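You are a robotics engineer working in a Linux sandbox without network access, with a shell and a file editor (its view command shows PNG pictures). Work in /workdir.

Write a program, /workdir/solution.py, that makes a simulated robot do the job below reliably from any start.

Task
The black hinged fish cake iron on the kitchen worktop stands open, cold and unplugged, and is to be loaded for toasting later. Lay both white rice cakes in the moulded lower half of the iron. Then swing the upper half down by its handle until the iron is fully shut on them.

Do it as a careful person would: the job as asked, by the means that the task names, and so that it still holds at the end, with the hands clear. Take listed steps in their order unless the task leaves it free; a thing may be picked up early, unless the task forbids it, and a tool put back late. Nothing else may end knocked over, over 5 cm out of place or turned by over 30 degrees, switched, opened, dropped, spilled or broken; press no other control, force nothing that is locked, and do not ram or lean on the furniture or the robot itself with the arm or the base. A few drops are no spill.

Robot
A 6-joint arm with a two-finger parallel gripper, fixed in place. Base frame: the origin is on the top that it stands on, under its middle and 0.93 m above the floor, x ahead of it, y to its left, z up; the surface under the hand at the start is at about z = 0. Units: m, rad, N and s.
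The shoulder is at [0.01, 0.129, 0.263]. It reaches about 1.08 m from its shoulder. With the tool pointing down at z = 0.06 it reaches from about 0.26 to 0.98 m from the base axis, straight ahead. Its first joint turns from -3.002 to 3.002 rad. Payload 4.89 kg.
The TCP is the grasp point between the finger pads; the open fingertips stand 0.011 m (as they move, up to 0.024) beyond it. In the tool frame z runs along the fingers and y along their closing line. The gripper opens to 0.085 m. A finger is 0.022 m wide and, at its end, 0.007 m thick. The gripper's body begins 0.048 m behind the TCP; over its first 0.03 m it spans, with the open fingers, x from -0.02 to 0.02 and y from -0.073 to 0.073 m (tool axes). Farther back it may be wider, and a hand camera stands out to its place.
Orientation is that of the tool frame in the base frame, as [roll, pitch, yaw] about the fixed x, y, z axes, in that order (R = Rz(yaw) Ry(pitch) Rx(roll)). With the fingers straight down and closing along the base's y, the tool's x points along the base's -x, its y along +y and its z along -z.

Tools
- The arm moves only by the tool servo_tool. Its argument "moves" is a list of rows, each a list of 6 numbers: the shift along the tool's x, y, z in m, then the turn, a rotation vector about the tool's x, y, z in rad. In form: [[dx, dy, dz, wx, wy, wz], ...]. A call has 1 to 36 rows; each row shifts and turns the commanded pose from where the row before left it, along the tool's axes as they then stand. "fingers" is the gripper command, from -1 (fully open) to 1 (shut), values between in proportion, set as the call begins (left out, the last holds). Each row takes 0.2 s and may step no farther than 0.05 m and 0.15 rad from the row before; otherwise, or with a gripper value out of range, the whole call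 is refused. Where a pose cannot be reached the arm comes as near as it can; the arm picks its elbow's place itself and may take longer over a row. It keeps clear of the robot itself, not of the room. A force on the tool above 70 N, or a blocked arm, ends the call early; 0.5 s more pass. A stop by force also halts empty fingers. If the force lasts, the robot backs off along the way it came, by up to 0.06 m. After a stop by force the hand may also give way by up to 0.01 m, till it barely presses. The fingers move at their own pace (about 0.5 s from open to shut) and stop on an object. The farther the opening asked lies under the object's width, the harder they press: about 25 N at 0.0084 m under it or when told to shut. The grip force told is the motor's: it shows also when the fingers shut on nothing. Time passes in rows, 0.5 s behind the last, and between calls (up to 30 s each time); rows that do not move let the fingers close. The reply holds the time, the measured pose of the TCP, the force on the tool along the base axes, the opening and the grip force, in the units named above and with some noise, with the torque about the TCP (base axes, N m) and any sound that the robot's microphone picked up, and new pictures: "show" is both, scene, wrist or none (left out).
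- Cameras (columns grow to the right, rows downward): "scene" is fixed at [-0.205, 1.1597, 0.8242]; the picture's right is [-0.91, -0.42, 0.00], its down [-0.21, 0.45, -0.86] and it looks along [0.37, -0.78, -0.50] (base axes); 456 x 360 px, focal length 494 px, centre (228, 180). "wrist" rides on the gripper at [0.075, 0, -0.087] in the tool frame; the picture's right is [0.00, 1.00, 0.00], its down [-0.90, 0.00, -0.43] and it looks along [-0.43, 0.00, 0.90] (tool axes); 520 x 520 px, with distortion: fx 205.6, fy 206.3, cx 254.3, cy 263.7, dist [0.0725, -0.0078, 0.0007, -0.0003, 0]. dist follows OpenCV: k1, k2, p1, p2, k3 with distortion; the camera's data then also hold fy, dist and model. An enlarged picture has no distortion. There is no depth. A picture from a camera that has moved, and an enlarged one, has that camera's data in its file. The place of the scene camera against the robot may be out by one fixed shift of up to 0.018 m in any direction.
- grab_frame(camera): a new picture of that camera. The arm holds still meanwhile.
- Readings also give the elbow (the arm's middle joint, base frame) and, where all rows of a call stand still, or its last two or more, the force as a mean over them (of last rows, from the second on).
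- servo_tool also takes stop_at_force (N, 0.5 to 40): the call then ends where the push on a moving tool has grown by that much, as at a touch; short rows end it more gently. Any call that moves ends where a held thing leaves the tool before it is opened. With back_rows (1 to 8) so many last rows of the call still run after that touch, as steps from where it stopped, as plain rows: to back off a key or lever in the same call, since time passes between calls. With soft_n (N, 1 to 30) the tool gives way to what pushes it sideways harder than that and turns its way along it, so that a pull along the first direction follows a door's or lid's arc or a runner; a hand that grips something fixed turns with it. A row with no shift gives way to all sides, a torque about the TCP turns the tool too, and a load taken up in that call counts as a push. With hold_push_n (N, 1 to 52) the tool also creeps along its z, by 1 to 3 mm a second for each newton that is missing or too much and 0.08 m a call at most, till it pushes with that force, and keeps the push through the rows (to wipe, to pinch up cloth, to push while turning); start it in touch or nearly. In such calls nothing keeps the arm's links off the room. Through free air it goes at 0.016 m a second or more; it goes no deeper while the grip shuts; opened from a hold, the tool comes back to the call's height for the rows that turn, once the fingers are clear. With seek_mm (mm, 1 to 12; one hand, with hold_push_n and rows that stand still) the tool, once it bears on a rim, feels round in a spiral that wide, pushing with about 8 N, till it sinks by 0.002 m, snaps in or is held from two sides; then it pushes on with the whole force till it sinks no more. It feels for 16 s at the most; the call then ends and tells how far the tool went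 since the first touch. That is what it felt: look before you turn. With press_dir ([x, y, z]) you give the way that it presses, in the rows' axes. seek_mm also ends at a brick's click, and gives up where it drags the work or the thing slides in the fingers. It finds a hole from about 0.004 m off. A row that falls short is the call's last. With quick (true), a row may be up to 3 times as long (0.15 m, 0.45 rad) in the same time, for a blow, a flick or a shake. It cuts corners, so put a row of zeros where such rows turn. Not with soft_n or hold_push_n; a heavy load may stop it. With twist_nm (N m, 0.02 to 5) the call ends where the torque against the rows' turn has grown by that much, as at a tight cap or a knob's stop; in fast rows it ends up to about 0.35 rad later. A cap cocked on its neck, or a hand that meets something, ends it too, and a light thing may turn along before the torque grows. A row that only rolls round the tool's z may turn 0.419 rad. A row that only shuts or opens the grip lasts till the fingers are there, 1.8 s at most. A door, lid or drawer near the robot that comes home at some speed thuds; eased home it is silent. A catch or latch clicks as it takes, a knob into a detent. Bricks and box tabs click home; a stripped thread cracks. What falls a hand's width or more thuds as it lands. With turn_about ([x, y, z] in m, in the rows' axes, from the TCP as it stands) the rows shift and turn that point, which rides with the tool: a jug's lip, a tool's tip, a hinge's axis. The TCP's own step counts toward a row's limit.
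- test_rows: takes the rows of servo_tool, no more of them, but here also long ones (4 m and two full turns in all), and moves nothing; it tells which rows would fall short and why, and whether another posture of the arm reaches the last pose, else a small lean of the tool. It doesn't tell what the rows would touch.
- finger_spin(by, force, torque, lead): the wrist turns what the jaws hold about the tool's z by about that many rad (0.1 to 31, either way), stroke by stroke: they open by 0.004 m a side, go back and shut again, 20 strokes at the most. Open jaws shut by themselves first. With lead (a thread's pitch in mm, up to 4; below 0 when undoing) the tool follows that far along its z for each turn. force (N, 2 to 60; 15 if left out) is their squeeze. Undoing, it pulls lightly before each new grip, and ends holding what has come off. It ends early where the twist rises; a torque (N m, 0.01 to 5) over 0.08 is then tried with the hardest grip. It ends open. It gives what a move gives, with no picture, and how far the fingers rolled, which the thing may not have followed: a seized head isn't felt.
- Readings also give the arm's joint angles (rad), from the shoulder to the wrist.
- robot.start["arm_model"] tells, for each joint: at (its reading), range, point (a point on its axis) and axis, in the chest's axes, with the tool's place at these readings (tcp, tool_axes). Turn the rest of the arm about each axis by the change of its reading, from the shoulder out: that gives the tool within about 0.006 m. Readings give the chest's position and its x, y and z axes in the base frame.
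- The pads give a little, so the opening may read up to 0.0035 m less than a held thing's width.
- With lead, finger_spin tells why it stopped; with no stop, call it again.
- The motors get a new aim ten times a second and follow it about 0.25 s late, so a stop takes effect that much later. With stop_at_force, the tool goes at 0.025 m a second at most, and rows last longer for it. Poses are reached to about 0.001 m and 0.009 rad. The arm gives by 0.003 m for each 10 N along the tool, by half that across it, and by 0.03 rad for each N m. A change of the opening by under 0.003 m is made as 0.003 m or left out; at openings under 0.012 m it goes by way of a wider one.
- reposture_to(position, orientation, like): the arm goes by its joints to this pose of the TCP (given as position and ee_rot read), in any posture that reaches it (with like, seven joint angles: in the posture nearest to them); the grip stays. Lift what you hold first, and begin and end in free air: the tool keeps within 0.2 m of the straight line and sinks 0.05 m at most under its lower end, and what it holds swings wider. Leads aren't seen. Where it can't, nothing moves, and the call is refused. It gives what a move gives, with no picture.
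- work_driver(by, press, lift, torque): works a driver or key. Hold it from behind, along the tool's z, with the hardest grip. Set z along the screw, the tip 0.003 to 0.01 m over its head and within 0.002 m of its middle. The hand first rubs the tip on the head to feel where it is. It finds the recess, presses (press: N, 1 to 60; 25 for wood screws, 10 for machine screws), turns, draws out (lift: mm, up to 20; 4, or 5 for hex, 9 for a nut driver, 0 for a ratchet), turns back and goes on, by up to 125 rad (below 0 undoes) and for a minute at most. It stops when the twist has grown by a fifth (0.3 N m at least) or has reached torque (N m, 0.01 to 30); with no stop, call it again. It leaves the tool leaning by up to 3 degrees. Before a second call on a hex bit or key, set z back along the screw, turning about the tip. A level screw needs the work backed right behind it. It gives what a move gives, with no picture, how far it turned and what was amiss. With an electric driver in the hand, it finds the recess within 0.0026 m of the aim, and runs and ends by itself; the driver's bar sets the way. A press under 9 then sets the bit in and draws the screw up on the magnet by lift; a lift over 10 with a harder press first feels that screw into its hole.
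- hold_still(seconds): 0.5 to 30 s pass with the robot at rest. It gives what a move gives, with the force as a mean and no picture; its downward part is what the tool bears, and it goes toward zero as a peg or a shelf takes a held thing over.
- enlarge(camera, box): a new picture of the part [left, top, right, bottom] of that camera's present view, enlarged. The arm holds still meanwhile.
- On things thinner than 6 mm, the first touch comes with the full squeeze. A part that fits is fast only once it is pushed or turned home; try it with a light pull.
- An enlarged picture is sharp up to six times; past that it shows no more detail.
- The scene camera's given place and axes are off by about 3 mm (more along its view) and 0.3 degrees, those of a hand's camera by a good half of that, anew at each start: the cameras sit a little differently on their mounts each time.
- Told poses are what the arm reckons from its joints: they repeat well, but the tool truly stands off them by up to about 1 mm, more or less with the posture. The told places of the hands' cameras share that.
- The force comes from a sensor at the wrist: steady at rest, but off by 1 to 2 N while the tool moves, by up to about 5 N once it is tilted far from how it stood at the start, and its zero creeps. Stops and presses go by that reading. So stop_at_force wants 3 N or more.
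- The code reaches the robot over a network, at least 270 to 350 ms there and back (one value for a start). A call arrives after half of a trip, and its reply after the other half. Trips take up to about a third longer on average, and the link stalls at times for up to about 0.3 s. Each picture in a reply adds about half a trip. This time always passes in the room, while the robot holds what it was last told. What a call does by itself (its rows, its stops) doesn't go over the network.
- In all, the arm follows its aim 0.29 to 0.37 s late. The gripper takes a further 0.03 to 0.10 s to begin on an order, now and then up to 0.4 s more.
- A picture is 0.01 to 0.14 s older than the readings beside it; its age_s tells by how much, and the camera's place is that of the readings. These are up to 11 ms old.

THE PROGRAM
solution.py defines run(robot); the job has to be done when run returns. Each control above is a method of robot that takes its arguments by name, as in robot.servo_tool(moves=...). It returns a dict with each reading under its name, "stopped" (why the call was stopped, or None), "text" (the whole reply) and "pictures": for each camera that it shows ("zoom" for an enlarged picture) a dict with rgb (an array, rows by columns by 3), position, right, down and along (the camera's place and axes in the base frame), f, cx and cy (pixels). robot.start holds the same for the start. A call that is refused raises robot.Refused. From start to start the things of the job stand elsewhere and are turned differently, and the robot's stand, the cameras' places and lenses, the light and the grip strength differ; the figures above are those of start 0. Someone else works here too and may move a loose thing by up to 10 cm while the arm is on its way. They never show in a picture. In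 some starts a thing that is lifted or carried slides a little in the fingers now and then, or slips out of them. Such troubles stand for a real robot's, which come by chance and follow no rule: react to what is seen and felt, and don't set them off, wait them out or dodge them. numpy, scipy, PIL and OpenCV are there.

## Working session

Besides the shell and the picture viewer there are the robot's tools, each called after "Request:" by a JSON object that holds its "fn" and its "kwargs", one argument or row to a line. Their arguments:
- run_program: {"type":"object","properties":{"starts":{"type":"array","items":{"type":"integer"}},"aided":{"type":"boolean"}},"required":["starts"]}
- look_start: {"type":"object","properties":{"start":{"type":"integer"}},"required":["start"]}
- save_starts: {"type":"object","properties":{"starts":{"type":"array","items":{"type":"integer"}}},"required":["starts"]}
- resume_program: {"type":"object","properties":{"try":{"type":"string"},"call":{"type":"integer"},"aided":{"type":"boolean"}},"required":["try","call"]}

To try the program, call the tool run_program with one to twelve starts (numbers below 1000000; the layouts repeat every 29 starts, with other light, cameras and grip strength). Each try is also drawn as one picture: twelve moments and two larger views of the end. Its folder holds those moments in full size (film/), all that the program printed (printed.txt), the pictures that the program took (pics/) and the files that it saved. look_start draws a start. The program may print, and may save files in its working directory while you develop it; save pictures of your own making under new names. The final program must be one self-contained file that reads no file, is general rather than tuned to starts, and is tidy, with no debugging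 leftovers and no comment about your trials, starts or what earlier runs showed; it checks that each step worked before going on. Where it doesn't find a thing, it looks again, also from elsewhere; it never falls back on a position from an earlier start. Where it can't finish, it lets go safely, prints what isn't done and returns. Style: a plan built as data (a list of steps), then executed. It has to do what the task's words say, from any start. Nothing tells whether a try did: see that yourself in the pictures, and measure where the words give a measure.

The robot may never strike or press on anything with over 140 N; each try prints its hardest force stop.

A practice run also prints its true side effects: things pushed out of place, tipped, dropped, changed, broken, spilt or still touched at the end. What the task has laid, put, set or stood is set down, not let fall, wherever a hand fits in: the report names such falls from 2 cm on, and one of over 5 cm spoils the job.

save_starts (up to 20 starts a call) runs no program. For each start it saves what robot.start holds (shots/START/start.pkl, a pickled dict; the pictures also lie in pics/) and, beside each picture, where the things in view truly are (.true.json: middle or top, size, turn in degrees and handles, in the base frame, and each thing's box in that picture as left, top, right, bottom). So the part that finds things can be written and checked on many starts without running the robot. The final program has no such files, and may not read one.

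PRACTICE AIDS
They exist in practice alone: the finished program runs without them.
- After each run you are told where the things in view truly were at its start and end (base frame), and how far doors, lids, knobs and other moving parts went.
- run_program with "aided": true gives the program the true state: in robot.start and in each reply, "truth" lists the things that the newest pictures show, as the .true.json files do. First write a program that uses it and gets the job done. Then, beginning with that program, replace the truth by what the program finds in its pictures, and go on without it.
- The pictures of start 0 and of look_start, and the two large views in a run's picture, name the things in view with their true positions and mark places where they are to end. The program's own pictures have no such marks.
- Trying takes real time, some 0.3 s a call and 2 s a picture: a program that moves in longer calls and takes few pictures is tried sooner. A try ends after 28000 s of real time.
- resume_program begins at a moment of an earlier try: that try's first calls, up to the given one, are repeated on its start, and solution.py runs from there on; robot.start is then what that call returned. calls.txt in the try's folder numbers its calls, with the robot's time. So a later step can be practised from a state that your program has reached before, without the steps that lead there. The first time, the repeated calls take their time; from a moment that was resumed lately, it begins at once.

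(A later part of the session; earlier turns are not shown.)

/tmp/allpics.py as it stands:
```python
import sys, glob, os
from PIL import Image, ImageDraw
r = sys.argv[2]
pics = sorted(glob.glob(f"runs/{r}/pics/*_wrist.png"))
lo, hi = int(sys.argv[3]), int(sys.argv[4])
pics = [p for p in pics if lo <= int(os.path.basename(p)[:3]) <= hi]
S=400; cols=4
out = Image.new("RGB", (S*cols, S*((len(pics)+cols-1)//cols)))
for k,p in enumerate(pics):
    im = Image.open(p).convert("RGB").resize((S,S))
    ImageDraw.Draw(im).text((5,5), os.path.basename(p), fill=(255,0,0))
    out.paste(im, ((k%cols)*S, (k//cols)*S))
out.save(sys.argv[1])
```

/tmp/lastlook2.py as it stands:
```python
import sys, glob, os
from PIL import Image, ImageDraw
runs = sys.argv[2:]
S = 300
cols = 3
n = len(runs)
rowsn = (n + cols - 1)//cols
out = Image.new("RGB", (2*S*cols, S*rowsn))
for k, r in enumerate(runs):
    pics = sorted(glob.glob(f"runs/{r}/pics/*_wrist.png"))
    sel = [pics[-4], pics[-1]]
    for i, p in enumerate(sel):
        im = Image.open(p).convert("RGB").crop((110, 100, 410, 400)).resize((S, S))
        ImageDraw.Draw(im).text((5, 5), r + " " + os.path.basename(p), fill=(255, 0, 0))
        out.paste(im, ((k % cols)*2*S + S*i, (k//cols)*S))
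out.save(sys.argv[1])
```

```bash
cd /workdir && python /tmp/lastlook2.py /tmp/last_d.png 028_start120 028_start121 028_start122 028_start123 028_start124 028_start125 028_start126 028_start127 028_start128; python /tmp/allpics.py /tmp/p120.png 028_start120 6 300; awk '{printf "%s %s %s; ", $1,$2,$4}' runs/028_start120/calls.txt; echo; sed -n 700,1075p solution.py
```

```text
1 0.2 grab_frame; 2 0.8 grab_frame; 3 7.0 enlarge; 4 7.5 enlarge; 5 8.5 test_rows; 6 11.7 servo_tool; 7 12.1 grab_frame; 8 14.8 test_rows; 9 15.2 test_rows; 10 15.6 test_rows; 11 16.0 test_rows; 12 16.3 test_rows; 13 16.7 test_rows; 14 17.1 test_rows; 15 17.5 test_rows; 16 18.1 test_rows; 17 18.4 test_rows; 18 18.9 test_rows; 19 19.3 test_rows; 20 19.7 test_rows; 21 20.1 test_rows; 22 20.5 test_rows; 23 20.9 test_rows; 24 21.3 test_rows; 25 21.8 test_rows; 26 22.2 test_rows; 27 22.6 test_rows; 28 23.1 test_rows; 29 23.5 test_rows; 30 23.9 test_rows; 31 24.3 test_rows; 32 24.6 test_rows; 33 25.1 test_rows; 34 25.5 test_rows; 35 26.0 test_rows; 36 26.4 test_rows; 37 28.4 servo_tool; 38 28.7 grab_frame; 39 37.2 test_rows; 40 40.5 servo_tool; 41 40.9 grab_frame; 42 46.1 test_rows; 43 52.5 servo_tool; 44 54.0 servo_tool; 45 54.4 grab_frame; 46 56.0 hold_still; 47 57.3 hold_still; 48 58.9 servo_tool; 49 59.4 test_rows; 50 65.8 servo_tool; 51 66.2 grab_frame; 52 68.6 test_rows; 53 69.0 test_rows; 54 69.5 test_rows; 55 69.9 test_rows; 56 70.3 test_rows; 57 70.7 test_rows; 58 71.1 test_rows; 59 71.5 test_rows; 60 71.8 test_rows; 61 72.3 test_rows; 62 72.6 test_rows; 63 73.1 test_rows; 64 73.5 test_rows; 65 73.9 test_rows; 66 74.3 test_rows; 67 74.7 test_rows; 68 75.1 test_rows; 69 75.5 test_rows; 70 75.9 test_rows; 71 76.4 test_rows; 72 76.8 test_rows; 73 77.2 test_rows; 74 77.6 test_rows; 75 78.0 test_rows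; 76 78.5 test_rows; 77 78.9 test_rows; 78 79.3 test_rows; 79 79.7 test_rows; 80 80.2 test_rows; 81 82.2 servo_tool; 82 82.6 grab_frame; 83 92.4 test_rows; 84 92.9 test_rows; 85 93.3 test_rows; 86 93.8 test_rows; 87 94.2 test_rows; 88 95.8 hold_still; 89 97.2 hold_still; 90 97.7 test_rows; 91 99.7 servo_tool; 92 100.0 grab_frame; 93 102.3 test_rows; 94 102.7 test_rows; 95 103.1 test_rows; 96 103.5 test_rows; 97 103.9 test_rows; 98 104.3 test_rows; 99 104.7 test_rows; 100 105.0 test_rows; 101 105.4 test_rows; 102 105.8 test_rows; 103 106.2 test_rows; 104 106.6 test_rows; 105 107.0 test_rows; 106 107.4 test_rows; 107 107.8 test_rows; 108 108.3 test_rows; 109 108.7 test_rows; 110 109.0 test_rows; 111 109.5 test_rows; 112 110.0 test_rows; 113 110.4 test_rows; 114 110.8 test_rows; 115 111.2 test_rows; 116 111.7 test_rows; 117 112.1 test_rows; 118 112.5 test_rows; 119 112.9 test_rows; 120 113.3 test_rows; 121 113.7 test_rows; 122 115.7 servo_tool; 123 116.0 grab_frame; 124 123.7 test_rows; 125 124.1 test_rows; 126 124.6 test_rows; 127 125.0 test_rows; 128 125.5 test_rows; 129 126.8 hold_still; 130 128.2 hold_still; 131 128.7 test_rows; 132 130.7 servo_tool; 133 131.0 grab_frame; 134 133.5 test_rows; 135 133.9 test_rows; 136 134.4 test_rows; 137 134.7 test_rows; 138 135.2 test_rows; 139 135.5 test_rows; 140 136.0 test_rows; 141 136.4 test_rows; 142 136.8 test_rows; 143 137.2 test_rows; 144 137.6 test_rows; 145 138.0 test_rows; 146 138.4 test_rows; 147 138.8 test_rows; 148 139.2 test_rows; 149 139.6 test_rows; 150 140.0 test_rows; 151 140.5 test_rows; 152 140.9 test_rows; 153 141.3 test_rows; 154 141.8 test_rows; 155 142.2 test_rows; 156 142.5 test_rows; 157 143.0 test_rows; 158 143.3 test_rows; 159 143.8 test_rows; 160 144.2 test_rows; 161 144.6 test_rows; 162 145.0 test_rows;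 163 147.1 servo_tool; 164 147.5 grab_frame; 165 152.9 test_rows; 166 156.1 servo_tool; 167 156.4 grab_frame; 168 158.8 test_rows; 169 166.4 servo_tool; 170 167.7 servo_tool; 171 168.1 grab_frame; 172 171.8 servo_tool; 173 173.7 servo_tool; 174 175.1 servo_tool; 175 175.5 test_rows; 176 179.5 servo_tool; 177 179.9 grab_frame; 178 184.3 servo_tool; 179 186.3 servo_tool; 180 188.1 servo_tool; 181 188.6 test_rows; 182 195.5 servo_tool; 183 196.0 grab_frame; 184 197.7 test_rows; 185 200.2 servo_tool; 186 200.6 grab_frame; 187 210.2 test_rows; 188 214.0 servo_tool; 189 215.4 servo_tool; 190 215.8 grab_frame; 191 219.3 servo_tool; 192 221.3 servo_tool; 193 222.7 servo_tool; 194 223.1 test_rows; 195 224.7 servo_tool; 196 225.1 grab_frame; 197 228.2 servo_tool; 198 230.2 servo_tool; 199 232.0 servo_tool; 200 232.5 test_rows; 201 236.7 servo_tool; 202 237.1 grab_frame; 203 238.8 test_rows; 204 241.6 servo_tool; 205 242.1 grab_frame; 206 243.6 test_rows; 207 250.8 servo_tool; 208 252.1 servo_tool; 209 252.5 grab_frame; 210 256.2 servo_tool; 211 258.2 servo_tool; 212 259.6 servo_tool; 213 260.0 test_rows; 214 263.4 servo_tool; 215 263.8 grab_frame; 216 268.2 servo_tool; 217 270.1 servo_tool; 218 271.9 servo_tool; 219 272.4 test_rows; 220 279.6 servo_tool; 221 280.0 grab_frame; 222 281.6 test_rows; 223 284.2 servo_tool; 224 284.6 grab_frame; 225 286.1 test_rows; 226 290.3 servo_tool; 227 290.7 grab_frame; 228 291.3 test_rows; 229 294.6 servo_tool; 230 296.8 servo_tool; 231 304.8 servo_tool; 232 308.3 servo_tool; 233 310.3 servo_tool; 234 312.3 servo_tool; 235 312.7 test_rows; 236 316.9 servo_tool; 237 317.3 grab_frame; 
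    def __init__(self, views, iron, cakes):
        self.grid = grid = Grid(iron[:3, 3], 0.6, 0.002)
        floor = grid.points(0.002)
        inside = local(iron, floor)
        off_iron = Box.spanning(np.eye(4), (-0.16, 0.125), (-0.1, 0.1), (-1, 1)).distance(inside)
        beside = (off_iron > 0.02) & (off_iron < 0.08) & (np.abs(inside[..., 0]) < 0.08)
        lights = np.array([view.sample(floor) for view in views])
        lights /= np.array([np.nanmedian(light[beside]) for light in lights])[:, None, None]
        shaded = [off_iron < 0.022] + [cake_box(cake).distance(floor) < 0.014 for cake in cakes]
        dark = (np.fmax.reduce(lights) < 0.68) & ~np.any(shaded, axis=0)
        disc = cv2.getStructuringElement(cv2.MORPH_ELLIPSE, (9, 9))
        thick = cv2.morphologyEx(dark.astype(np.uint8), cv2.MORPH_OPEN, disc) > 0
        self.layers = [(grid.cell * ndimage.distance_transform_edt(~mask), height)
                       for mask, height in ((thick, self.TALL), (dark, self.CORD)) if mask.any()]

    def distance(self, points):
        return np.min([np.hypot(self.grid.lookup(beside, points), np.maximum(points[:, 2] - top, 0))
                       for beside, top in self.layers] + [np.ones(len(points))], axis=0)


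# ---------------------------------------------------------------- planning

SQUEEZE = 0.093           # share of a cake's size by which the fingers close on it
GRIP_ROOM = 0.014         # opening beyond a cake's size on the way in ...
RELEASE_ROOM = 0.010      # ... and on the way out
PUSH_OPENING = 0.004
PUSH_GAP = 0.007          # the fingers come down this far behind a cake that they push
TIP_GAP = 0.002           # fingertips over what a cake lies on
HOVER = 0.03              # the hand stops this far over its grip for a last look
LIFT = 0.014              # a cake is carried this far over what it lay on ...
OVER_RIM = 0.044          # ... but comes into the mould this far over its floor
SAG = 0.008               # a held cake may slide down this far
BAR_IN_HAND = 0.009 * Z
LEAST_MARGIN = 0.3        # share of the wished clearance that the arm must keep
EASY, HARDEST = 1.2, 7.0  # costs of a move

# Detours of a route, as (up, toward the iron's front).
DETOURS = [(0, 0), (0.015, 0), (0.03, 0), (0, 0.03), (0.06, 0.03), (0.10, 0.06), (0.16, 0.1)]
# Points on a pad, from its tip.
PAD = np.array([(x, 0, z) for x in np.linspace(-0.01, 0.01, 9)
                for z in np.linspace(-0.03, -0.001, 12)])
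# Leans of the tool in a grip, and tilts of a cake as it is set down.
MOST_LEAN = np.radians(60)
LEANS = np.radians(np.arange(-56, 57, 8))
TILTS = np.radians([0, 10, -10, 30, -30])
# Ways to take a cake, as (roll, shift from its middle, raise), each a share of the most allowed.
SQUARE = [(0, 0, 0)]
MAKESHIFTS = [*itertools.product((0, 1, -1), (0, 1, -1), (0,)), (0, 0, 1)]

Grip = namedtuple("Grip", "tool size load cost")       # load: the cake in the tool's frame
Bed = namedtuple("Bed", "cake approach cost")          # where a cake may be laid, and from how high
Placing = namedtuple("Placing", "tool bed cost")
Transfer = namedtuple("Transfer", "cake grip placing cost")
Push = namedtuple("Push", "cake tool stroke cost")


class Room:
    """What is known of the surroundings, and how well an arm posture clears them."""

    BACK = -0.20          # nothing behind the raised lid is known, so it counts as a wall

    def __init__(self, kinematics):
        self.kinematics = kinematics
        self.iron = None
        self.lid_angle = LID_STOP
        self.solids = []
        self.cakes = []
        self.clutter = None
        self.footing = []       # points at which things have been seen to stand on the worktop
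        self.tried = []         # tool poses at which the hand has gone for a cake

    def set_iron(self, iron, lid_angle):
        self.iron, self.lid_angle = iron, lid_angle
        self.solids = iron_solids(iron, lid_angle)

    def set_cakes(self, cakes):
        self.cakes = cakes
        for box in [self.solids[0], *map(cake_box, cakes)]:
            self.footing.extend(carry(box.frame, CUBE * box.half)[:, :2])

    def without(self, cake):
        """The room as it will be once this cake has left its place."""
        room = copy.copy(self)
        room.cakes = [other for other in self.cakes if other is not cake]
        return room

    def inland(self, points):
        """How far points surely lie inside the worktop, which spans all that has stood on it."""
        planes = ConvexHull(self.footing).equations
        return -(np.asarray(points)[..., :2] @ planes[:, :2].T + planes[:, 2]).max(-1)

    def distance(self, points, without=None):
        """From points to the nearest thing that stands up from the worktop or the mould."""
        base, *solids = self.solids
        solids += [cake_box(cake) for cake in self.cakes if cake is not without]
        inside = local(self.iron, points)
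        over_mould = np.abs(inside[:, :2]).max(1) < MOULD_HALF
        distances = [solid.distance(points) for solid in solids]
        distances += [np.where(over_mould, 1.0, base.distance(points)), inside[:, 0] - self.BACK]
        if self.clutter is not None:
            distances.append(self.clutter.distance(points))
        return np.min(distances, axis=0)

    def margin(self, joints, opening, without=None, load=None):
        """The tightest clearance as a share of the one wished for; load is a held cake."""
        tool = self.kinematics.forward(joints)[0]
        hand, links = hand_balls(opening), self.kinematics.link_balls(joints)
        if load is not None:
            spots = carry(load, CUBE * (CAKE_HALF - CAKE_ROUNDING)) - SAG * tool[2, :3]
            hand = np.vstack([hand, np.c_[spots, np.full(len(spots), CAKE_ROUNDING)]])
        centres = np.vstack([carry(tool, hand[:, :3]), links[:, :3]])
        radii = np.r_[hand[:, 3], links[:, 3]]
        wished = np.r_[np.where(hand[:, 3] < 0.008, 0.008, 0.014), np.full(len(links), 0.016)]
        clear = self.distance(centres, without) - radii
        clear = np.where(radii < 0.008, clear, np.minimum(clear, centres[:, 2] - radii))
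        return (clear / wished).min()

    def margin_at(self, tool, seed, opening, without=None, load=None):
        joints = self.kinematics.inverse(tool, seed)
        return -np.inf if joints is None else self.margin(joints, opening, without, load)


def joint_path(kinematics, corners):
    """Tool poses, one row apart, and their joint angles along straight lines of the joints."""
    dense = np.vstack([np.linspace(a, b, int(np.abs(b - a).max() / 0.01) + 2)[1:]
                       for a, b in zip(corners, corners[1:])])
    path = [(kinematics.forward(corners[0])[0], corners[0])]
    for joints in dense[:-1]:
        tool = kinematics.forward(joints)[0]
        distance, angle = gap(path[-1][0], tool)
        if distance > 0.022 or angle > 0.1:
            path.append((tool, joints))
    return path + [(kinematics.forward(dense[-1])[0], dense[-1])]


def sunk(room, path, opening, without, load):
    """The poses of a path with a held cake, which is kept as low as its clearance allows."""
    heights = np.array([underside(tool @ load) for tool, _ in path])
    level, needed = heights[0], []
    for (tool, joints), height in zip(path, heights):
        wished = min(room.margin(joints, opening, without, load), 1.0)
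        while level < height and room.margin_at(shifted(tool, (level - height) * Z), joints,
                                                opening, without, load) < wished:
            level = min(level + 0.008, height)
        needed.append(level)
    needed[-1] = max(level, heights[-1])
    ramp = 0.015 * np.maximum(np.arange(len(path)) - 1, 0)
    ramped = [np.max(needed[i:] - ramp[:len(path) - i]) for i in range(len(path))]
    lowest = min(heights[0], heights[-1])
    return [shifted(tool, (max(min(level, height), lowest) - height) * Z)
            for (tool, _), height, level in zip(path, heights, ramped)]


def plan_route(arm, room, target, opening, without=None, load=None):
    """A clear way to a tool pose, direct or by way of higher places; None if there is none."""
    kinematics, here = arm.kinematics, arm.joints
    goal = kinematics.inverse(target, here)
    if goal is None or room.margin(goal, opening, without, load) < LEAST_MARGIN:
        return None
    climb = 0 * Z if load is None else max(target[2, 3] - arm.aim[2, 3], 0) * Z
    for up, out in DETOURS:
        shift = up * Z + out * room.iron[:3, 0]
        detour = [kinematics.inverse(shifted(tool, by), joints) for tool, by, joints
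                  in ((arm.aim, shift + climb, here), (target, shift, goal)) if by.any()]
        if any(joints is None for joints in detour):
            continue
        path = joint_path(kinematics, [here, *detour, goal])
        margins = np.array([room.margin(joints, opening, without, load) for _, joints in path])
        due = np.minimum(np.maximum.accumulate(margins), min(margins[-1], 1.0))
        if (margins < due - 0.15).any():
            continue
        poses = [tool for tool, _ in path]
        if load is not None:
            poses = sunk(room, path, opening, without, load)
        poses = poses[1:-1] + [target]
        if arm.can_follow(poses):
            return poses
    return None


def lean_of(tool):
    return np.arccos(np.clip(-tool[2, 2], -1, 1))


def tips_below(axes, size):
    """How far the lowest corner of the fingertips lies below the point between them."""
    return 0.011 * abs(axes[2, 0]) + (size / 2 + 0.002) * abs(axes[2, 1])


def crowding(room, seed, tool, heights, limit, opening, without=None, load=None):
    """The cost of the tightest clearance at these heights over a pose; zero where it is ample."""
    cost = 0.0
    for height in heights:
        if cost < limit:
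            margin = room.margin_at(shifted(tool, height * Z), seed, opening, without, load)
            if margin < LEAST_MARGIN:
                return np.inf
            cost = max(cost, 2.2 * max(1.1 - margin, 0) ** 1.5)
    return cost


def repeats(room, tool):
    """The cost of trying again what has failed."""
    return 0.4 * sum(np.abs(tried - tool).max() < 0.1 and gap(tried, tool)[0] < 0.006
                     for tried in room.tried)


def pinch(cake, across, size, lean, roll, aside, higher):
    """A grip on two opposite edges of a cake, the tool leaning about its closing line.

    Unless it is shifted aside, the part of the pads that meets the cake
    is kept near the cake's middle, lest the cake pivot between them.
    """
    middle, half_height = cake[:3, 3], np.abs(cake[2, :3]) @ CAKE_HALF
    down = unit(across * across[2] - Z)
    sideways = np.cross(across, down)
    rolled = turn(sideways, roll * 0.005 / size)
    axes = rolled @ turn(across, lean) @ np.c_[sideways, across, down]
    depth = half_height - TIP_GAP - 0.004 * higher - tips_below(axes, size)
    beyond_middle = min(depth / -axes[2, 2], 0.008)
    pad = (beyond_middle * Z + PAD) @ axes.T
    off_centre = pad[pad[:, 2] < max(half_height, pad[:, 2].min() + 0.004)].mean(0) @ sideways
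    shift = aside * 0.45 * np.abs(sideways @ cake[:3, :3]) @ CAKE_HALF - 0.7 * off_centre
    ahead = beyond_middle - tip_reach(size * (1 - SQUEEZE))
    tool = pose(middle + shift * sideways + ahead * axes[:, 2], axes)
    return Grip(tool, size, np.linalg.inv(tool) @ pose(middle, rolled @ cake[:3, :3]),
                0.75 * lean_of(tool) ** 2 + 0.7 * abs(roll) + 0.7 * abs(aside) + 0.6 * higher)


def grips(room, cake, axis, ways):
    """Grips across a cake's length (axis 0) or its width (axis 1)."""
    if abs(cake[2, axis]) > 0.6:
        return
    for sign, lean, way in itertools.product((1, -1), LEANS, ways):
        grip = pinch(cake, sign * cake[:3, axis], 2 * CAKE_HALF[axis], lean, *way)
        if lean_of(grip.tool) < MOST_LEAN:
            yield grip._replace(cost=grip.cost + repeats(room, grip.tool))


def placings(grip, bed):
    """Tool poses that set a held cake down on a bed, if need be with one edge first."""
    floor = underside(bed.cake)
    for flip, tilt in itertools.product(([1, 1, 1], [1, -1, -1], [-1, 1, -1], [-1, -1, 1]), TILTS):
        level = bed.cake[:3, :3] * flip @ grip.load[:3, :3].T
        axes = turn(level[:, 1], tilt) @ level @ grip.load[:3, :3]
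        middle = np.r_[bed.cake[:2, 3], floor + np.abs(axes[2]) @ CAKE_HALF]
        tool = pose(middle, axes) @ np.linalg.inv(grip.load)
        if lean_of(tool) < MOST_LEAN:
            tips = carry(tool, tip_reach(grip.size * (1 - SQUEEZE)) * Z)
            short = max(floor + TIP_GAP / 2 - tips[2] + tips_below(tool, grip.size), 0)
            yield Placing(shifted(tool, short * Z), bed,
                          bed.cost + 0.75 * lean_of(tool) ** 2 + 2.5 * abs(tilt) + 80 * short)


def by_cost(choices):
    return sorted(choices, key=lambda choice: choice.cost)


def cheapest(choices):
    return min(filter(None, choices), key=lambda choice: choice.cost, default=None)


def best_transfer(room, seed, cake, choices, beds, limit):
    """The cheapest way to move a cake onto one of the beds; None if none costs under the limit."""
    best, least = None, min((bed.cost for bed in beds), default=np.inf)
    for grip in by_cost(choices):
        if grip.cost + least >= limit:
            break
        before = room.kinematics.inverse(grip.tool, seed)
        if before is None:
            continue
        taking = grip.cost + crowding(room, before, grip.tool, (0, HOVER, 2 * HOVER),
                                      limit - grip.cost, grip.size + GRIP_ROOM, cake)
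        in_reach = [bed for bed in beds if taking + bed.cost < limit]
        for placing in by_cost(placing for bed in in_reach for placing in placings(grip, bed)):
            if taking + placing.cost >= limit:
                break
            after = room.kinematics.inverse(placing.tool, before)
            if after is None:
                continue
            cost = taking + placing.cost + 0.025 * np.abs(after - before).max() ** 2
            cost += crowding(room, after, placing.tool, (0, OVER_RIM), limit - cost,
                             grip.size + RELEASE_ROOM, cake, grip.load)
            if cost < limit:
                best, limit = Transfer(cake, grip, placing, cost), cost
    return best


def into_mould(room, seed, cake, axis, limit):
    """The best transfer of a cake onto a fish; the rear one is to be filled first."""
    centred = pose((MOULD_FLOOR + CAKE_HALF[2]) * Z, turn(Z, np.pi / 2))
    beds = [Bed(room.iron @ shifted(centred, side * (FISH_X + out) * X), OVER_RIM, 30 * abs(out))
            for side in (-1, 1) for out in (0, 0.006, -0.007)]
    choices = list(grips(room, cake, axis, SQUARE))
    return (best_transfer(room, seed, cake, choices, beds[:3], min(limit, EASY))
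            or best_transfer(room, seed, cake, choices, beds, limit))


def staging_beds(room, seed, cake):
    """Free places on the worktop from which a cake would be easy to take into the mould."""
    spots = Grid(cake[:3, 3], 0.2, 0.008).points(CAKE_HALF[2]).reshape(-1, 3)
    free = np.minimum(room.distance(spots, without=cake), room.solids[0].distance(spots))
    inland = room.inland(spots)
    abreast = np.abs(local(room.iron, spots)[:, 0])
    worth = np.minimum(free, 0.085) + np.minimum(inland, 0.08) / 2 - abreast / 4
    worth[(free <= 0.045) | (inland <= 0.012)] = -np.inf
    later = room.without(cake)
    for rank in range(3):
        if worth.max() == -np.inf:
            return
        spot = spots[worth.argmax()]
        worth[np.linalg.norm(spots - spot, axis=1) < 0.025] = -np.inf
        for yaw in np.radians(np.arange(0, 180, 22.5)):
            staged = pose(spot, room.iron[:3, :3] @ turn(Z, yaw))
            onward = into_mould(later, seed, staged, 0, 0.8 * EASY)
            if onward:
                yield Bed(staged, LIFT, onward.cost + 0.15 * rank)


def via_worktop(room, seed, cake):
    choices = [grip for axis in (0, 1) for grip in grips(room, cake, axis, MAKESHIFTS)]
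    return best_transfer(room, seed, cake, choices, list(staging_beds(room, seed, cake)), HARDEST)


def strokes(room, seed, cake):
    """Ways to slide a cake off the mould's rim, or to where the fingers get at it.

    Each is a shift, the height over which the fingertips go, and the cost of the grip afterwards.
    """
    if leans(cake) and floor_under(room.iron, cake[:3, 3]):
        yield 0.02 * unit(upward(cake) * (1, 1, 0)), MOULD_RIM + TIP_GAP, 0.0
        return
    later = room.without(cake)
    edge = cake[:3, np.abs(cake[2, :3]).argmin()]
    outline = carry(cake, CUBE * (CAKE_HALF - CAKE_ROUNDING))
    for angle, length in itertools.product(np.radians(np.arange(0, 360, 30)), (0.035, 0.07)):
        stroke = length * turn(Z, angle) @ unit(edge * (1, 1, 0))
        clear = [later.distance(outline + share * stroke).min() for share in (0, 0.5, 1)]
        if min(clear) > min(clear[0], 0.008) - 0.002 and room.inland(cake[:3, 3] + stroke) > 0.012:
            cost, slid = 2 * EASY, shifted(cake, stroke)
            for grip in by_cost([*grips(room, slid, 0, SQUARE), *grips(room, slid, 1, SQUARE)]):
                if grip.cost < cost:
                    tight = crowding(later, seed, grip.tool, (0,), cost, grip.size + GRIP_ROOM)
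                    cost = min(cost, grip.cost + tight)
            if cost < 2 * EASY:
                yield stroke, max(underside(cake), 0), cost + 0.5 * abs(np.sin(2 * angle))


def pushing_tool(cake, ahead, floor, axes):
    """The tool with its shut fingers just behind a cake that is to be pushed this way."""
    height = floor + 2 * TIP_GAP + tips_below(axes, 0.014)
    tool = pose([*cake[:2, 3], height] - 0.03 * ahead - tip_reach(PUSH_OPENING) * axes[:, 2], axes)
    balls = hand_balls(PUSH_OPENING)
    while (cake_box(cake).distance(carry(tool, balls[:, :3])) - balls[:, 3]).min() < PUSH_GAP:
        tool = shifted(tool, -0.002 * ahead)
    return tool


def best_push(room, seed, cake, limit):
    """The cheapest way to slide a cake out of a tight place; or None."""
    best, ways = None, sorted(strokes(room, seed, cake), key=lambda way: way[-1])
    for (stroke, floor, onward), forward, sideways, spin in itertools.product(
            ways, (0, 0.2, -0.3, 0.4, 0.6, 0.8), (0, 0.3, -0.3, 0.6, -0.6),
            np.radians(np.arange(0, 360, 45))):
        ahead = unit(stroke)
        heading = np.c_[ahead, np.cross(Z, ahead), Z]
        axes = heading @ turn(Y, forward) @ turn(X, np.pi + sideways) @ turn(Z, spin)
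        cost = 1.5 * EASY + onward + 0.75 * lean_of(axes) ** 2 + 0.3 * abs(np.sin(2 * spin))
        if cost < limit:
            tool, stroke = pushing_tool(cake, ahead, floor, axes), stroke + PUSH_GAP * ahead
            cost += repeats(room, tool)
            cost += crowding(room, seed, tool, (0, HOVER, 2 * HOVER), limit - cost, PUSH_OPENING)
            cost += crowding(room, seed, shifted(tool, stroke), (0, HOVER), limit - cost,
                             PUSH_OPENING, without=cake)
            if cost < limit:
                best, limit = Push(cake, tool, stroke, cost), cost
```

View /tmp/last_d.png

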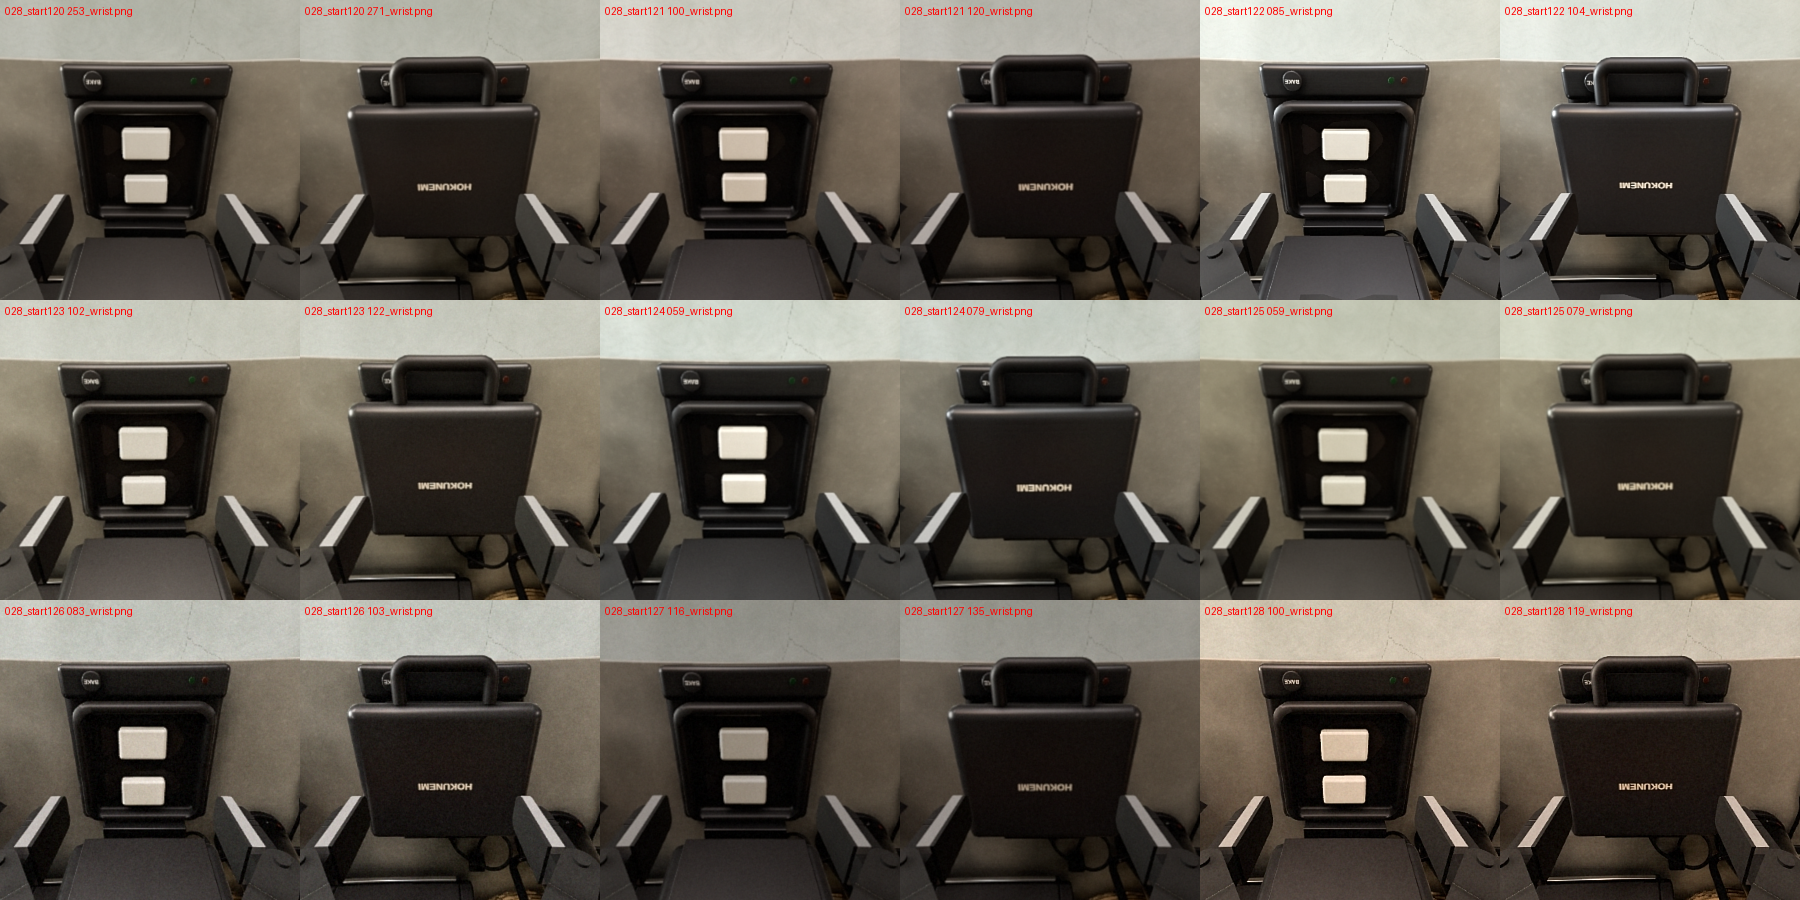

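View /tmp/p120.png

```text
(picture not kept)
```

```bash
cd /workdir && ls *.py *.sh parts && sed -n 352,700p solution.py
```

```text
bexp.sh
build.sh
chk.py
dev.py
final.py
kin.py
lg.py
lib0.py
mont.py
solution.py
sub.py
summ.py
t1.py
t10.py
t11.py
t12.py
t13.py
t14.py
t15.py
t16.py
t17.py
t18.py
t19.py
t2.py
t20.py
t21.py
t22.py
t23.py
t24.py
t25.py
t26.py
t3.py
t4.py
t5.py
t6.py
t7.py
t8.py
t9.py
tidy1.py
unused.py
viz.py

parts:
a_head.py
b_arm.py
c_see.py
d_plan.py
e_job.py
exp1.py
exp2.py
exp3.py
exp4.py
exp5.py
exp6.py
exp7.py
exp8.py
exp9.py
z_dev.py
    def pixel_size(self, point):
        return max((point - self.eye) @ self.axes[2], 0.05) / self.focal[0]

    def pixels(self, points):
        x, y, z = np.moveaxis((points - self.eye) @ self.axes.T, -1, 0)
        z = np.where((z > 0.005) & (np.hypot(x, y) < 2.4 * z), z, np.nan)
        x, y = x / z, y / z
        k1, k2, p1, p2, k3 = self.distortion
        r2 = x * x + y * y
        gain = 1 + r2 * (k1 + r2 * (k2 + r2 * k3))
        bent = np.stack([x * gain + 2 * p1 * x * y + p2 * (r2 + 2 * x * x),
                         y * gain + 2 * p2 * x * y + p1 * (r2 + 2 * y * y)], -1)
        return self.middle + self.focal * bent

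    def sample(self, points, image=None):
        """The picture's values (by default its lightness, white being 1) at points in space."""
        columns, rows = np.moveaxis(np.nan_to_num(self.pixels(points), nan=-9), -1, 0)
        return ndimage.map_coordinates(self.light if image is None else image, [rows, columns],
                                       order=1, cval=np.nan)

    def blocked(self, points, solids):
        """Which points lie behind or in one of the boxes."""
        hidden = np.zeros(len(points), bool)
        for box in solids:
            eye = local(box.frame, self.eye)
            ray = local(box.frame, points) - eye + 1e-9
            planes = np.array([(-box.half - eye) / ray, (box.half - eye) / ray])
            enters, leaves = planes.min(0).max(1), planes.max(0).min(1)
            hidden |= (enters < leaves) & (enters < 0.99) & (leaves > 0)
        return hidden


class Grid:
    """A square raster over the worktop."""

    def __init__(self, middle, half, cell):
        self.cell = cell
        steps = np.arange(-half, half, cell)
        self.corner = np.asarray(middle[:2]) - half
        self.xy = np.stack(np.meshgrid(middle[0] + steps, middle[1] + steps, indexing="ij"), -1)

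    def points(self, height):
        return np.dstack([self.xy, np.full(self.xy.shape[:2], height)])

    def lookup(self, image, points):
        return ndimage.map_coordinates(image, ((points[:, :2] - self.corner) / self.cell).T,
                                       order=1, mode="nearest")

    def around(self, image, offsets):
        """For each offset (m), the image as read that far from every cell."""
        steps = np.round(np.asarray(offsets)[:, :2] / self.cell).astype(int)
        pad, size = np.abs(steps).max(), len(image)
        padded = np.pad(image, pad, constant_values=np.nan)
        return np.array([padded[pad + i:pad + i + size, pad + j:pad + j + size] for i, j in steps])

    def peaks(self, score, apart, count):
        """Cells of the highest local maxima."""
        score = np.nan_to_num(score, nan=-np.inf)
        window = int(apart / self.cell) * 2 + 1
        top = np.isfinite(score) & (score == ndimage.maximum_filter(score, window))
        return sorted(map(tuple, np.argwhere(top)), key=lambda cell: -score[cell])[:count]


def known_mean(values, axis=0, share=0.5):
    """The mean of what is not NaN; NaN where less than that share is known."""
    known = np.isfinite(values).sum(axis)
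    mean = np.nansum(values, axis) / np.maximum(known, 1)
    return np.where(known >= share * values.shape[axis], mean, np.nan)


def silhouette(box, eye, spacing):
    """Points on the outline of a rounded box as seen from a place, and their outward normals."""
    inner, seen_from = box.half - box.rounding, local(box.frame, eye)
    points, normals = [np.zeros((0, 3))], [np.zeros((0, 3))]
    for k, (a, b) in itertools.product(range(3), itertools.product((-1, 1), repeat=2)):
        i, j = (k + 1) % 3, (k + 2) % 3
        if (a * seen_from[i] > inner[i]) == (b * seen_from[j] > inner[j]):
            continue
        count = int(round(2 * inner[k] / spacing))
        edge = np.zeros((count, 3))
        edge[:, i], edge[:, j] = a * inner[i], b * inner[j]
        edge[:, k] = inner[k] * ((2 * np.arange(count) + 1) / max(count, 1) - 1)
        normal = unit(np.cross(np.eye(3)[k], edge - seen_from))
        normal *= np.sign((normal * edge).sum(1))[:, None]
        points.append(edge + box.rounding * normal)
        normals.append(normal)
    return carry(box.frame, np.vstack(points)), np.vstack(normals) @ box.frame[:3, :3].T


def find_edges(view, points, normals, reach, pixel, sign):
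    """Offsets along the normals to the best edge, and its contrast; sign +1: lighter outside."""
    count = int(3 * reach / pixel) + 5
    offsets = np.arange(-count, count + 1) * pixel / 3
    light = view.sample(points[:, None] + offsets[:, None] * normals[:, None]) ** 2
    rise = sign * (light[:, 8:] - light[:, :-8])
    offsets = offsets[4:-4]
    best = np.nan_to_num(rise * (1 - 0.3 * (offsets / offsets[-1]) ** 2)).argmax(1)
    rows = np.arange(len(points))
    contrast = rise[rows, best] / np.fmax(light[rows, best], light[rows, best + 8])
    return offsets[best], np.where(np.isfinite(light).all(1), contrast, np.nan)


Fit = namedtuple("Fit", "frame support seen")


def fit_outline(views, frame, outline, sign, freedom, reaches):
    """Move a frame until outline(frame, view) lies on edges in all the views.

    The columns of freedom are the motions allowed (shift, turn), each of a likely size.
    The fit's support is the share of the outline in view that has an edge on it.
    """
    moved = np.zeros(freedom.shape[1])
    for reach in reaches:
        found = []
        for view in views:
            points, normals = outline(frame, view)
            slopes = np.c_[normals, np.cross(points - frame[:3, 3], normals)] @ freedom
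            pixel = view.pixel_size(frame[:3, 3])
            edges = find_edges(view, points, normals, max(reach, 2.5 * pixel), pixel, sign)
            found.append(np.column_stack([*edges, np.full(len(points), pixel), slopes]))
        found = np.vstack(found)
        whole, found = len(found), found[np.isfinite(found[:, 1])]
        if len(found) < 8:
            return Fit(frame, 0.0, 0.0)
        (offsets, contrast, pixel), slopes = found[:, :3].T, found[:, 3:]
        step = np.zeros_like(moved)
        for _ in range(4):
            miss = (offsets - slopes @ step) / (0.3 * reach)
            weights = np.clip(contrast / 0.28, 0, 1) / (1 + miss ** 2) / (0.6 * reach) ** 2
            step = np.linalg.solve(slopes.T * weights @ slopes + np.eye(len(step)),
                                   slopes.T * weights @ offsets - moved)
        moved += step
        shift, spin = np.split(freedom @ step, 2)
        frame = pose(frame[:3, 3] + shift, turn(spin, 1) @ frame[:3, :3])
    close = np.abs(offsets - slopes @ step) < 0.0009 + 0.6 * pixel
    return Fit(frame, np.mean(np.clip(contrast / 0.15, 0, 1) * close), len(found) / whole)


def dark_slabs(views, count):
    """Poses of things like the iron's base: dark, with lighter worktop on three sides."""
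    grid = Grid((0, 0), 1.1, 0.008)
    along_side, across = np.linspace(-0.07, 0.11, 7), np.linspace(-0.08, 0.08, 6)
    sides = [(np.array([(x, y * 0.084, 0) for x in along_side]), y * 0.03 * Y) for y in (-1, 1)]
    sides.append((np.array([(0.109, y, 0) for y in across]), 0.03 * X))
    mould = np.array(list(itertools.product(np.linspace(-0.06, 0.06, 4), repeat=2)))
    yaws = np.radians(np.arange(0, 360, 5))
    scores = np.zeros((len(yaws), *grid.xy.shape[:2]), np.float32)
    for view in views:
        low, slab, high = (view.sample(grid.points(z)).astype(np.float32) for z in (0, 0.025, 0.05))
        outside = np.maximum(low, high)
        for score, yaw in zip(scores, yaws):
            spin = turn(Z, yaw).T
            dark = known_mean(grid.around(slab, mould @ spin[:2]))
            score += np.nan_to_num(np.clip(0.5 - dark, -0.5, 0.15)) * 2
            for inner, out in sides:
                rise = (grid.around(outside, (inner + out) @ spin)
                        - np.fmax(grid.around(slab, inner @ spin), dark))
                score += np.nan_to_num(known_mean(np.clip(rise, -0.1, 0.25)))
    best = np.where(np.linalg.norm(grid.xy, axis=-1) > 0.25, scores.max(0), np.nan)
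    return [pose((*grid.xy[cell], 0), turn(Z, yaws[scores[:, cell[0], cell[1]].argmax()]))
            for cell in grid.peaks(best, 0.06, count)]


def blobs(view, grid, height, image, count):
    """The strongest small spots of an image on a level plane: places and strengths."""
    values = view.sample(grid.points(height), image)
    known = np.isfinite(values) & np.isfinite(view.sample(grid.points(height)))

    def blurred(size):
        total = ndimage.gaussian_filter(np.where(known, values, 0), size / grid.cell)
        return total / (ndimage.gaussian_filter(known.astype(float), size / grid.cell) + 1e-9)

    strength = np.where(known, blurred(0.003) - blurred(0.008), 0)
    found = []
    for i, j in grid.peaks(strength, 0.008, count):
        patch = np.s_[max(i - 10, 0):i + 11, max(j - 10, 0):j + 11]
        weight = np.maximum(strength[patch] - 0.5 * strength[i, j], 0) + 1e-12
        found.append((np.tensordot(weight, grid.xy[patch], 2) / weight.sum(), strength[i, j]))
    return found


def iron_by_marks(view, near, within):
    """The iron's pose from its red lamp, green lamp and white label; None if they don't show."""
    grid = Grid(near, within + 0.14, 0.001)
    red, green = view.rgb[..., 0], view.rgb[..., 1]
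    redness = (red - green) / (red + green + 20)
    images, counts = (redness, -redness, view.light ** 2), (15, 15, 80)
    reds, greens, labels = (
        [blob for blob in blobs(view, grid, mark[2], image, count) if blob[1] > 0.03]
        for mark, image, count in zip(MARKS, images, counts))
    model = MARKS[:, :2] @ (1, 1j)    # as complex numbers, which a product turns and scales
    centred = model - model.mean()
    best, best_score = None, 0
    for at_red, at_green in itertools.product(reds, greens):
        for at_label in labels if np.linalg.norm(at_red[0] - at_green[0]) < 0.02 else []:
            places, strengths = zip(at_red, at_green, at_label)
            places = np.dot(places, (1, 1j))
            gain = np.vdot(centred, places) / np.vdot(centred, centred)
            miss = np.abs(places - places.mean() - gain * centred).max()
            origin = places.mean() - gain / abs(gain) * model.mean()
            score = np.prod(strengths) * np.exp(-(miss / 0.001) ** 2)
            fits = miss < 0.0015 and abs(abs(gain) - 1) < 0.04
            if fits and abs(origin - complex(*near[:2])) < within and score > best_score:
                best = pose((origin.real, origin.imag, 0), turn(Z, np.angle(gain)))
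                best_score = score
    return best


def cake_seeds(views, middle, half, count):
    """Places where something of a cake's size is lighter than what is around it."""
    grid = Grid(middle, half, 0.004)
    angles = np.linspace(0, 2 * np.pi, 16, endpoint=False)
    ring = np.c_[np.cos(angles), np.sin(angles)]
    heights, scores = (0.012, 0.03, 0.05, 0.07), []
    for height in heights:
        responses = []
        for view in views:
            light = view.sample(grid.points(height))
            core = grid.around(light, np.vstack([0.009 * ring[::2], [(0, 0)]])).min(0)
            rise = np.clip(core - grid.around(light, 0.044 * ring), -0.05, 0.25)
            responses.append(known_mean(rise) * np.clip(core, 0, 0.9) ** 2)
        scores.append(np.nansum(responses, 0))
    best = ndimage.gaussian_filter(np.max(scores, 0), 1.0)
    return [np.r_[grid.xy[cell], heights[np.argmax([score[cell] for score in scores])]]
            for cell in grid.peaks(best, 0.016, count) if best[cell] > 0.02]


def cake_outline(solids):
    def outline(cake, view):
        points, normals = silhouette(cake_box(cake), view.eye, 0.005)
        keep = ~view.blocked(points, solids)
        return points[keep], normals[keep]
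    return outline


def is_white(views, cake):
    """Whether a cake at this pose would be evenly light and colourless."""
    spots = carry(cake, LEVEL * CAKE_HALF / 2)
    lights, tints = [], []
    for view in views:
        light = view.sample(spots)
        if np.isfinite(light).sum() >= 5:
            colour = [np.nanmean(view.sample(spots, view.rgb[..., k])) for k in range(3)]
            lights.append(np.nanpercentile(light, 25))
            tints.append(1 - min(colour) / max(colour))
    return bool(lights) and np.median(lights) > 0.72 and np.median(tints) < 0.3


def fit_cake(views, guess, solids, flat, reaches=(0.012, 0.009, 0.006, 0.004, 0.003, 0.003)):
    """Fit a cake's pose. A flat fit keeps the guess's height and tilt."""
    freedom = np.diag([0.02, 0.02, 0.01, 0.15, 0.15, 0.5])[:, [0, 1, 5] if flat else slice(None)]
    fit = fit_outline(views, guess, cake_outline(solids), -1, freedom, reaches)
    return fit._replace(support=fit.support * min(1, 0.4 + fit.seen))


def refit_cake(view, guess, solids):
    """A flat fit close to a guess. Narrow searches keep a shaded side from passing for its edge."""
    fits = [fit_cake([view], shifted(guess, 0.004 * shift), solids, True, (0.003, 0.003, 0.002))
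            for shift in LEVEL]
    return max(fit_cake([view], guess, solids, True), *fits,
               key=lambda fit: fit.support - 5 * gap(fit.frame, guess)[0])


def settled(iron, cake):
    """A fitted cake levelled if it is nearly level, and put on the floor that it nearly touches."""
    if not leans(cake):
        cake = pose(cake[:3, 3], turn(np.cross(upward(cake), Z), 1) @ cake[:3, :3])
    aloft = underside(cake) - floor_under(iron, cake[:3, 3])
    return shifted(cake, -aloft * Z) if aloft < 0.007 else cake


def reconciled(views, cake, solids):
    """A fit to the nearest good view alone, where the camera's own errors count least."""
    fits = [refit_cake(view, cake, solids) for view in views]
    _, supports, seen = zip(*fits)
    distances = np.linalg.norm([view.eye - cake[:3, 3] for view in views], axis=1)
    best = fits[np.argmax(supports - 3 * distances)]
    return best._replace(support=np.dot(supports, seen) / max(sum(seen), 0.1))


def beside_iron(position, solids):
    return min(box.distance(position) for box in solids) < 0.04


def cake_at(views, seed, iron, solids):
    """The best fit near a seed: lying flat, else propped on the iron, else in any attitude."""
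    def best_from(guesses, flat):
        fits = [fit_cake(views, guess, solids, flat) for guess in guesses]
        return max(fits, key=lambda fit: fit.support)

    def tipped(*angles):
        return [turn(axis, np.radians(angle)) for axis, angle in angles]

    spins = tipped(*((Z, yaw) for yaw in range(0, 180, 30)))
    level = np.r_[seed[:2], floor_under(iron, seed) + CAKE_HALF[2]]
    flat = best_from([pose(level, spin) for spin in spins], True)
    lying = reconciled(views, flat.frame, solids)
    if len(views) == 1:
        return lying
    if flat.support < 0.96 and beside_iron(level, solids):
        propped = best_from([shifted(flat.frame, CAKE_HALF[2] * Z) @ pose(axes=tilt)
                             for tilt in tipped((Y, 22), (Y, -22), (X, 32), (X, -32))], False)
        if leans(propped.frame) and propped.support > max(flat.support, 0.9) + 0.04:
            return reconciled(views, settled(iron, propped.frame), solids)
    if lying.support > 0.92:
        return lying
    tilts = tipped((X, 0), (X, 90), (X, 40), (X, -40), (Y, 30), (Y, -30), (Y, 90))
    rough = best_from([pose(seed, spin @ tilt) for spin in spins for tilt in tilts], False)
    free = reconciled(views, settled(iron, best_from([rough.frame], False).frame), solids)
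    rests = underside(free.frame) < 0.02 or beside_iron(free.frame[:3, 3], solids)
    return free if rests and free.support > max(lying.support + 0.08, 0.7) else lying


def slide_in(view, tool, load):
    """How far a held cake is seen to have slid between the pads; it may have pivoted there too."""
    freedom = np.kron(np.eye(2), tool[:3, :3]) * [0.01, 0.002, 0.005, 0.08, 0.15, 0.12]
    held = tool @ load
    fits = [fit_outline([view], pose(held[:3, 3], turn(tool[:3, 1], pivot) @ held[:3, :3]),
                        cake_outline([]), -1, freedom, (0.012, 0.008, 0.005, 0.003, 0.002))
            for pivot in np.radians([0, 25, -25])]
    fit = max(fits, key=lambda fit: fit.support - 0.1 * gap(fit.frame, held)[1])
    return (fit.frame[:3, 3] - held[:3, 3]) * (fit.support > 0.6)


def find_cakes(views, room):
    """Fits of up to two cakes in and around the iron, the surest first."""
    solids = [box._replace(half=box.half - 0.002) for box in room.solids]
    fits = []
    for seed in cake_seeds(views, room.iron[:3, 3], 0.42, 7):
        if sum(fit.support > 0.82 for fit in fits) >= 2:
            break
        if any(cake_box(fit.frame).distance(seed) < 0.003 for fit in fits):
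            continue
        fit = cake_at(views, seed, room.iron, solids)
        if fit.support > 0.55 and is_white(views, fit.frame):
            fits.append(fit)
    distinct = []
    for fit in sorted(fits, key=lambda fit: -fit.support):
        if all(cake_box(other.frame).distance(fit.frame[:3, 3]) > 0.005 for other in distinct):
            distinct.append(fit)
    return distinct[:2]


class Clutter:
    """Dark things on the worktop other than the iron: thick ones count as tall, thin as cords."""

    TALL, CORD = 0.185, 0.007

    def __init__(self, views, iron, cakes):
```

```bash
cd /workdir && cat final.py build.sh bexp.sh; cat runs/028_start120/pics/008_wrist.json; cat runs/028_start120/pics/095_wrist.json; grep -l "def " *.py | xargs wc -l
```

```text
import re
src=''.join(open('/workdir/parts/'+f).read() for f in('a_head.py','b_arm.py','c_see.py','d_plan.py','e_job.py'))
out=[l for l in src.split('\n') if not re.match(r'\s*(if fits: )?log\(',l)]
text='\n'.join(out).rstrip()+'\n'
assert 'log(' not in text and 'IRON0' not in text
open('/workdir/solution.py','w').write(text)
compile(text,'solution.py','exec')
cd /workdir/parts; cat a_head.py b_arm.py c_see.py d_plan.py e_job.py z_dev.py > ../solution.py; python -m py_compile ../solution.py
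cd /workdir/parts; cat a_head.py b_arm.py c_see.py d_plan.py e_job.py z_dev.py $1 > ../solution.py; echo "$2" >> ../solution.py; python -m py_compile ../solution.py
{"position": [0.1596, 0.3806, 0.2962], "right": [0.7088, 0.7054, -0.0016], "down": [0.6384, -0.6406, 0.4268], "along": [0.3, -0.3036, -0.9044], "f": 205.6, "cx": 254.3, "cy": 263.7, "fy": 206.3, "dist": [0.0725, -0.0078, 0.0007, -0.0003, 0], "model": "radial", "age_s": 0.039}{"position": [0.0902, 0.3391, 0.2564], "right": [0.7073, 0.7069, -0.0024], "down": [0.452, -0.4496, 0.7704], "along": [0.5436, -0.546, -0.6375], "f": 205.6, "cx": 254.3, "cy": 263.7, "fy": 206.3, "dist": [0.0725, -0.0078, 0.0007, -0.0003, 0], "model": "radial", "age_s": 0.047}    67 dev.py
    18 kin.py
    30 lib0.py
  1395 solution.py
     9 sub.py
    15 t12.py
    18 t17.py
    18 t2.py
    25 t23.py
    15 t26.py
    25 t3.py
    28 t4.py
    34 t8.py
   262 tidy1.py
    21 viz.py
  1980 total
```

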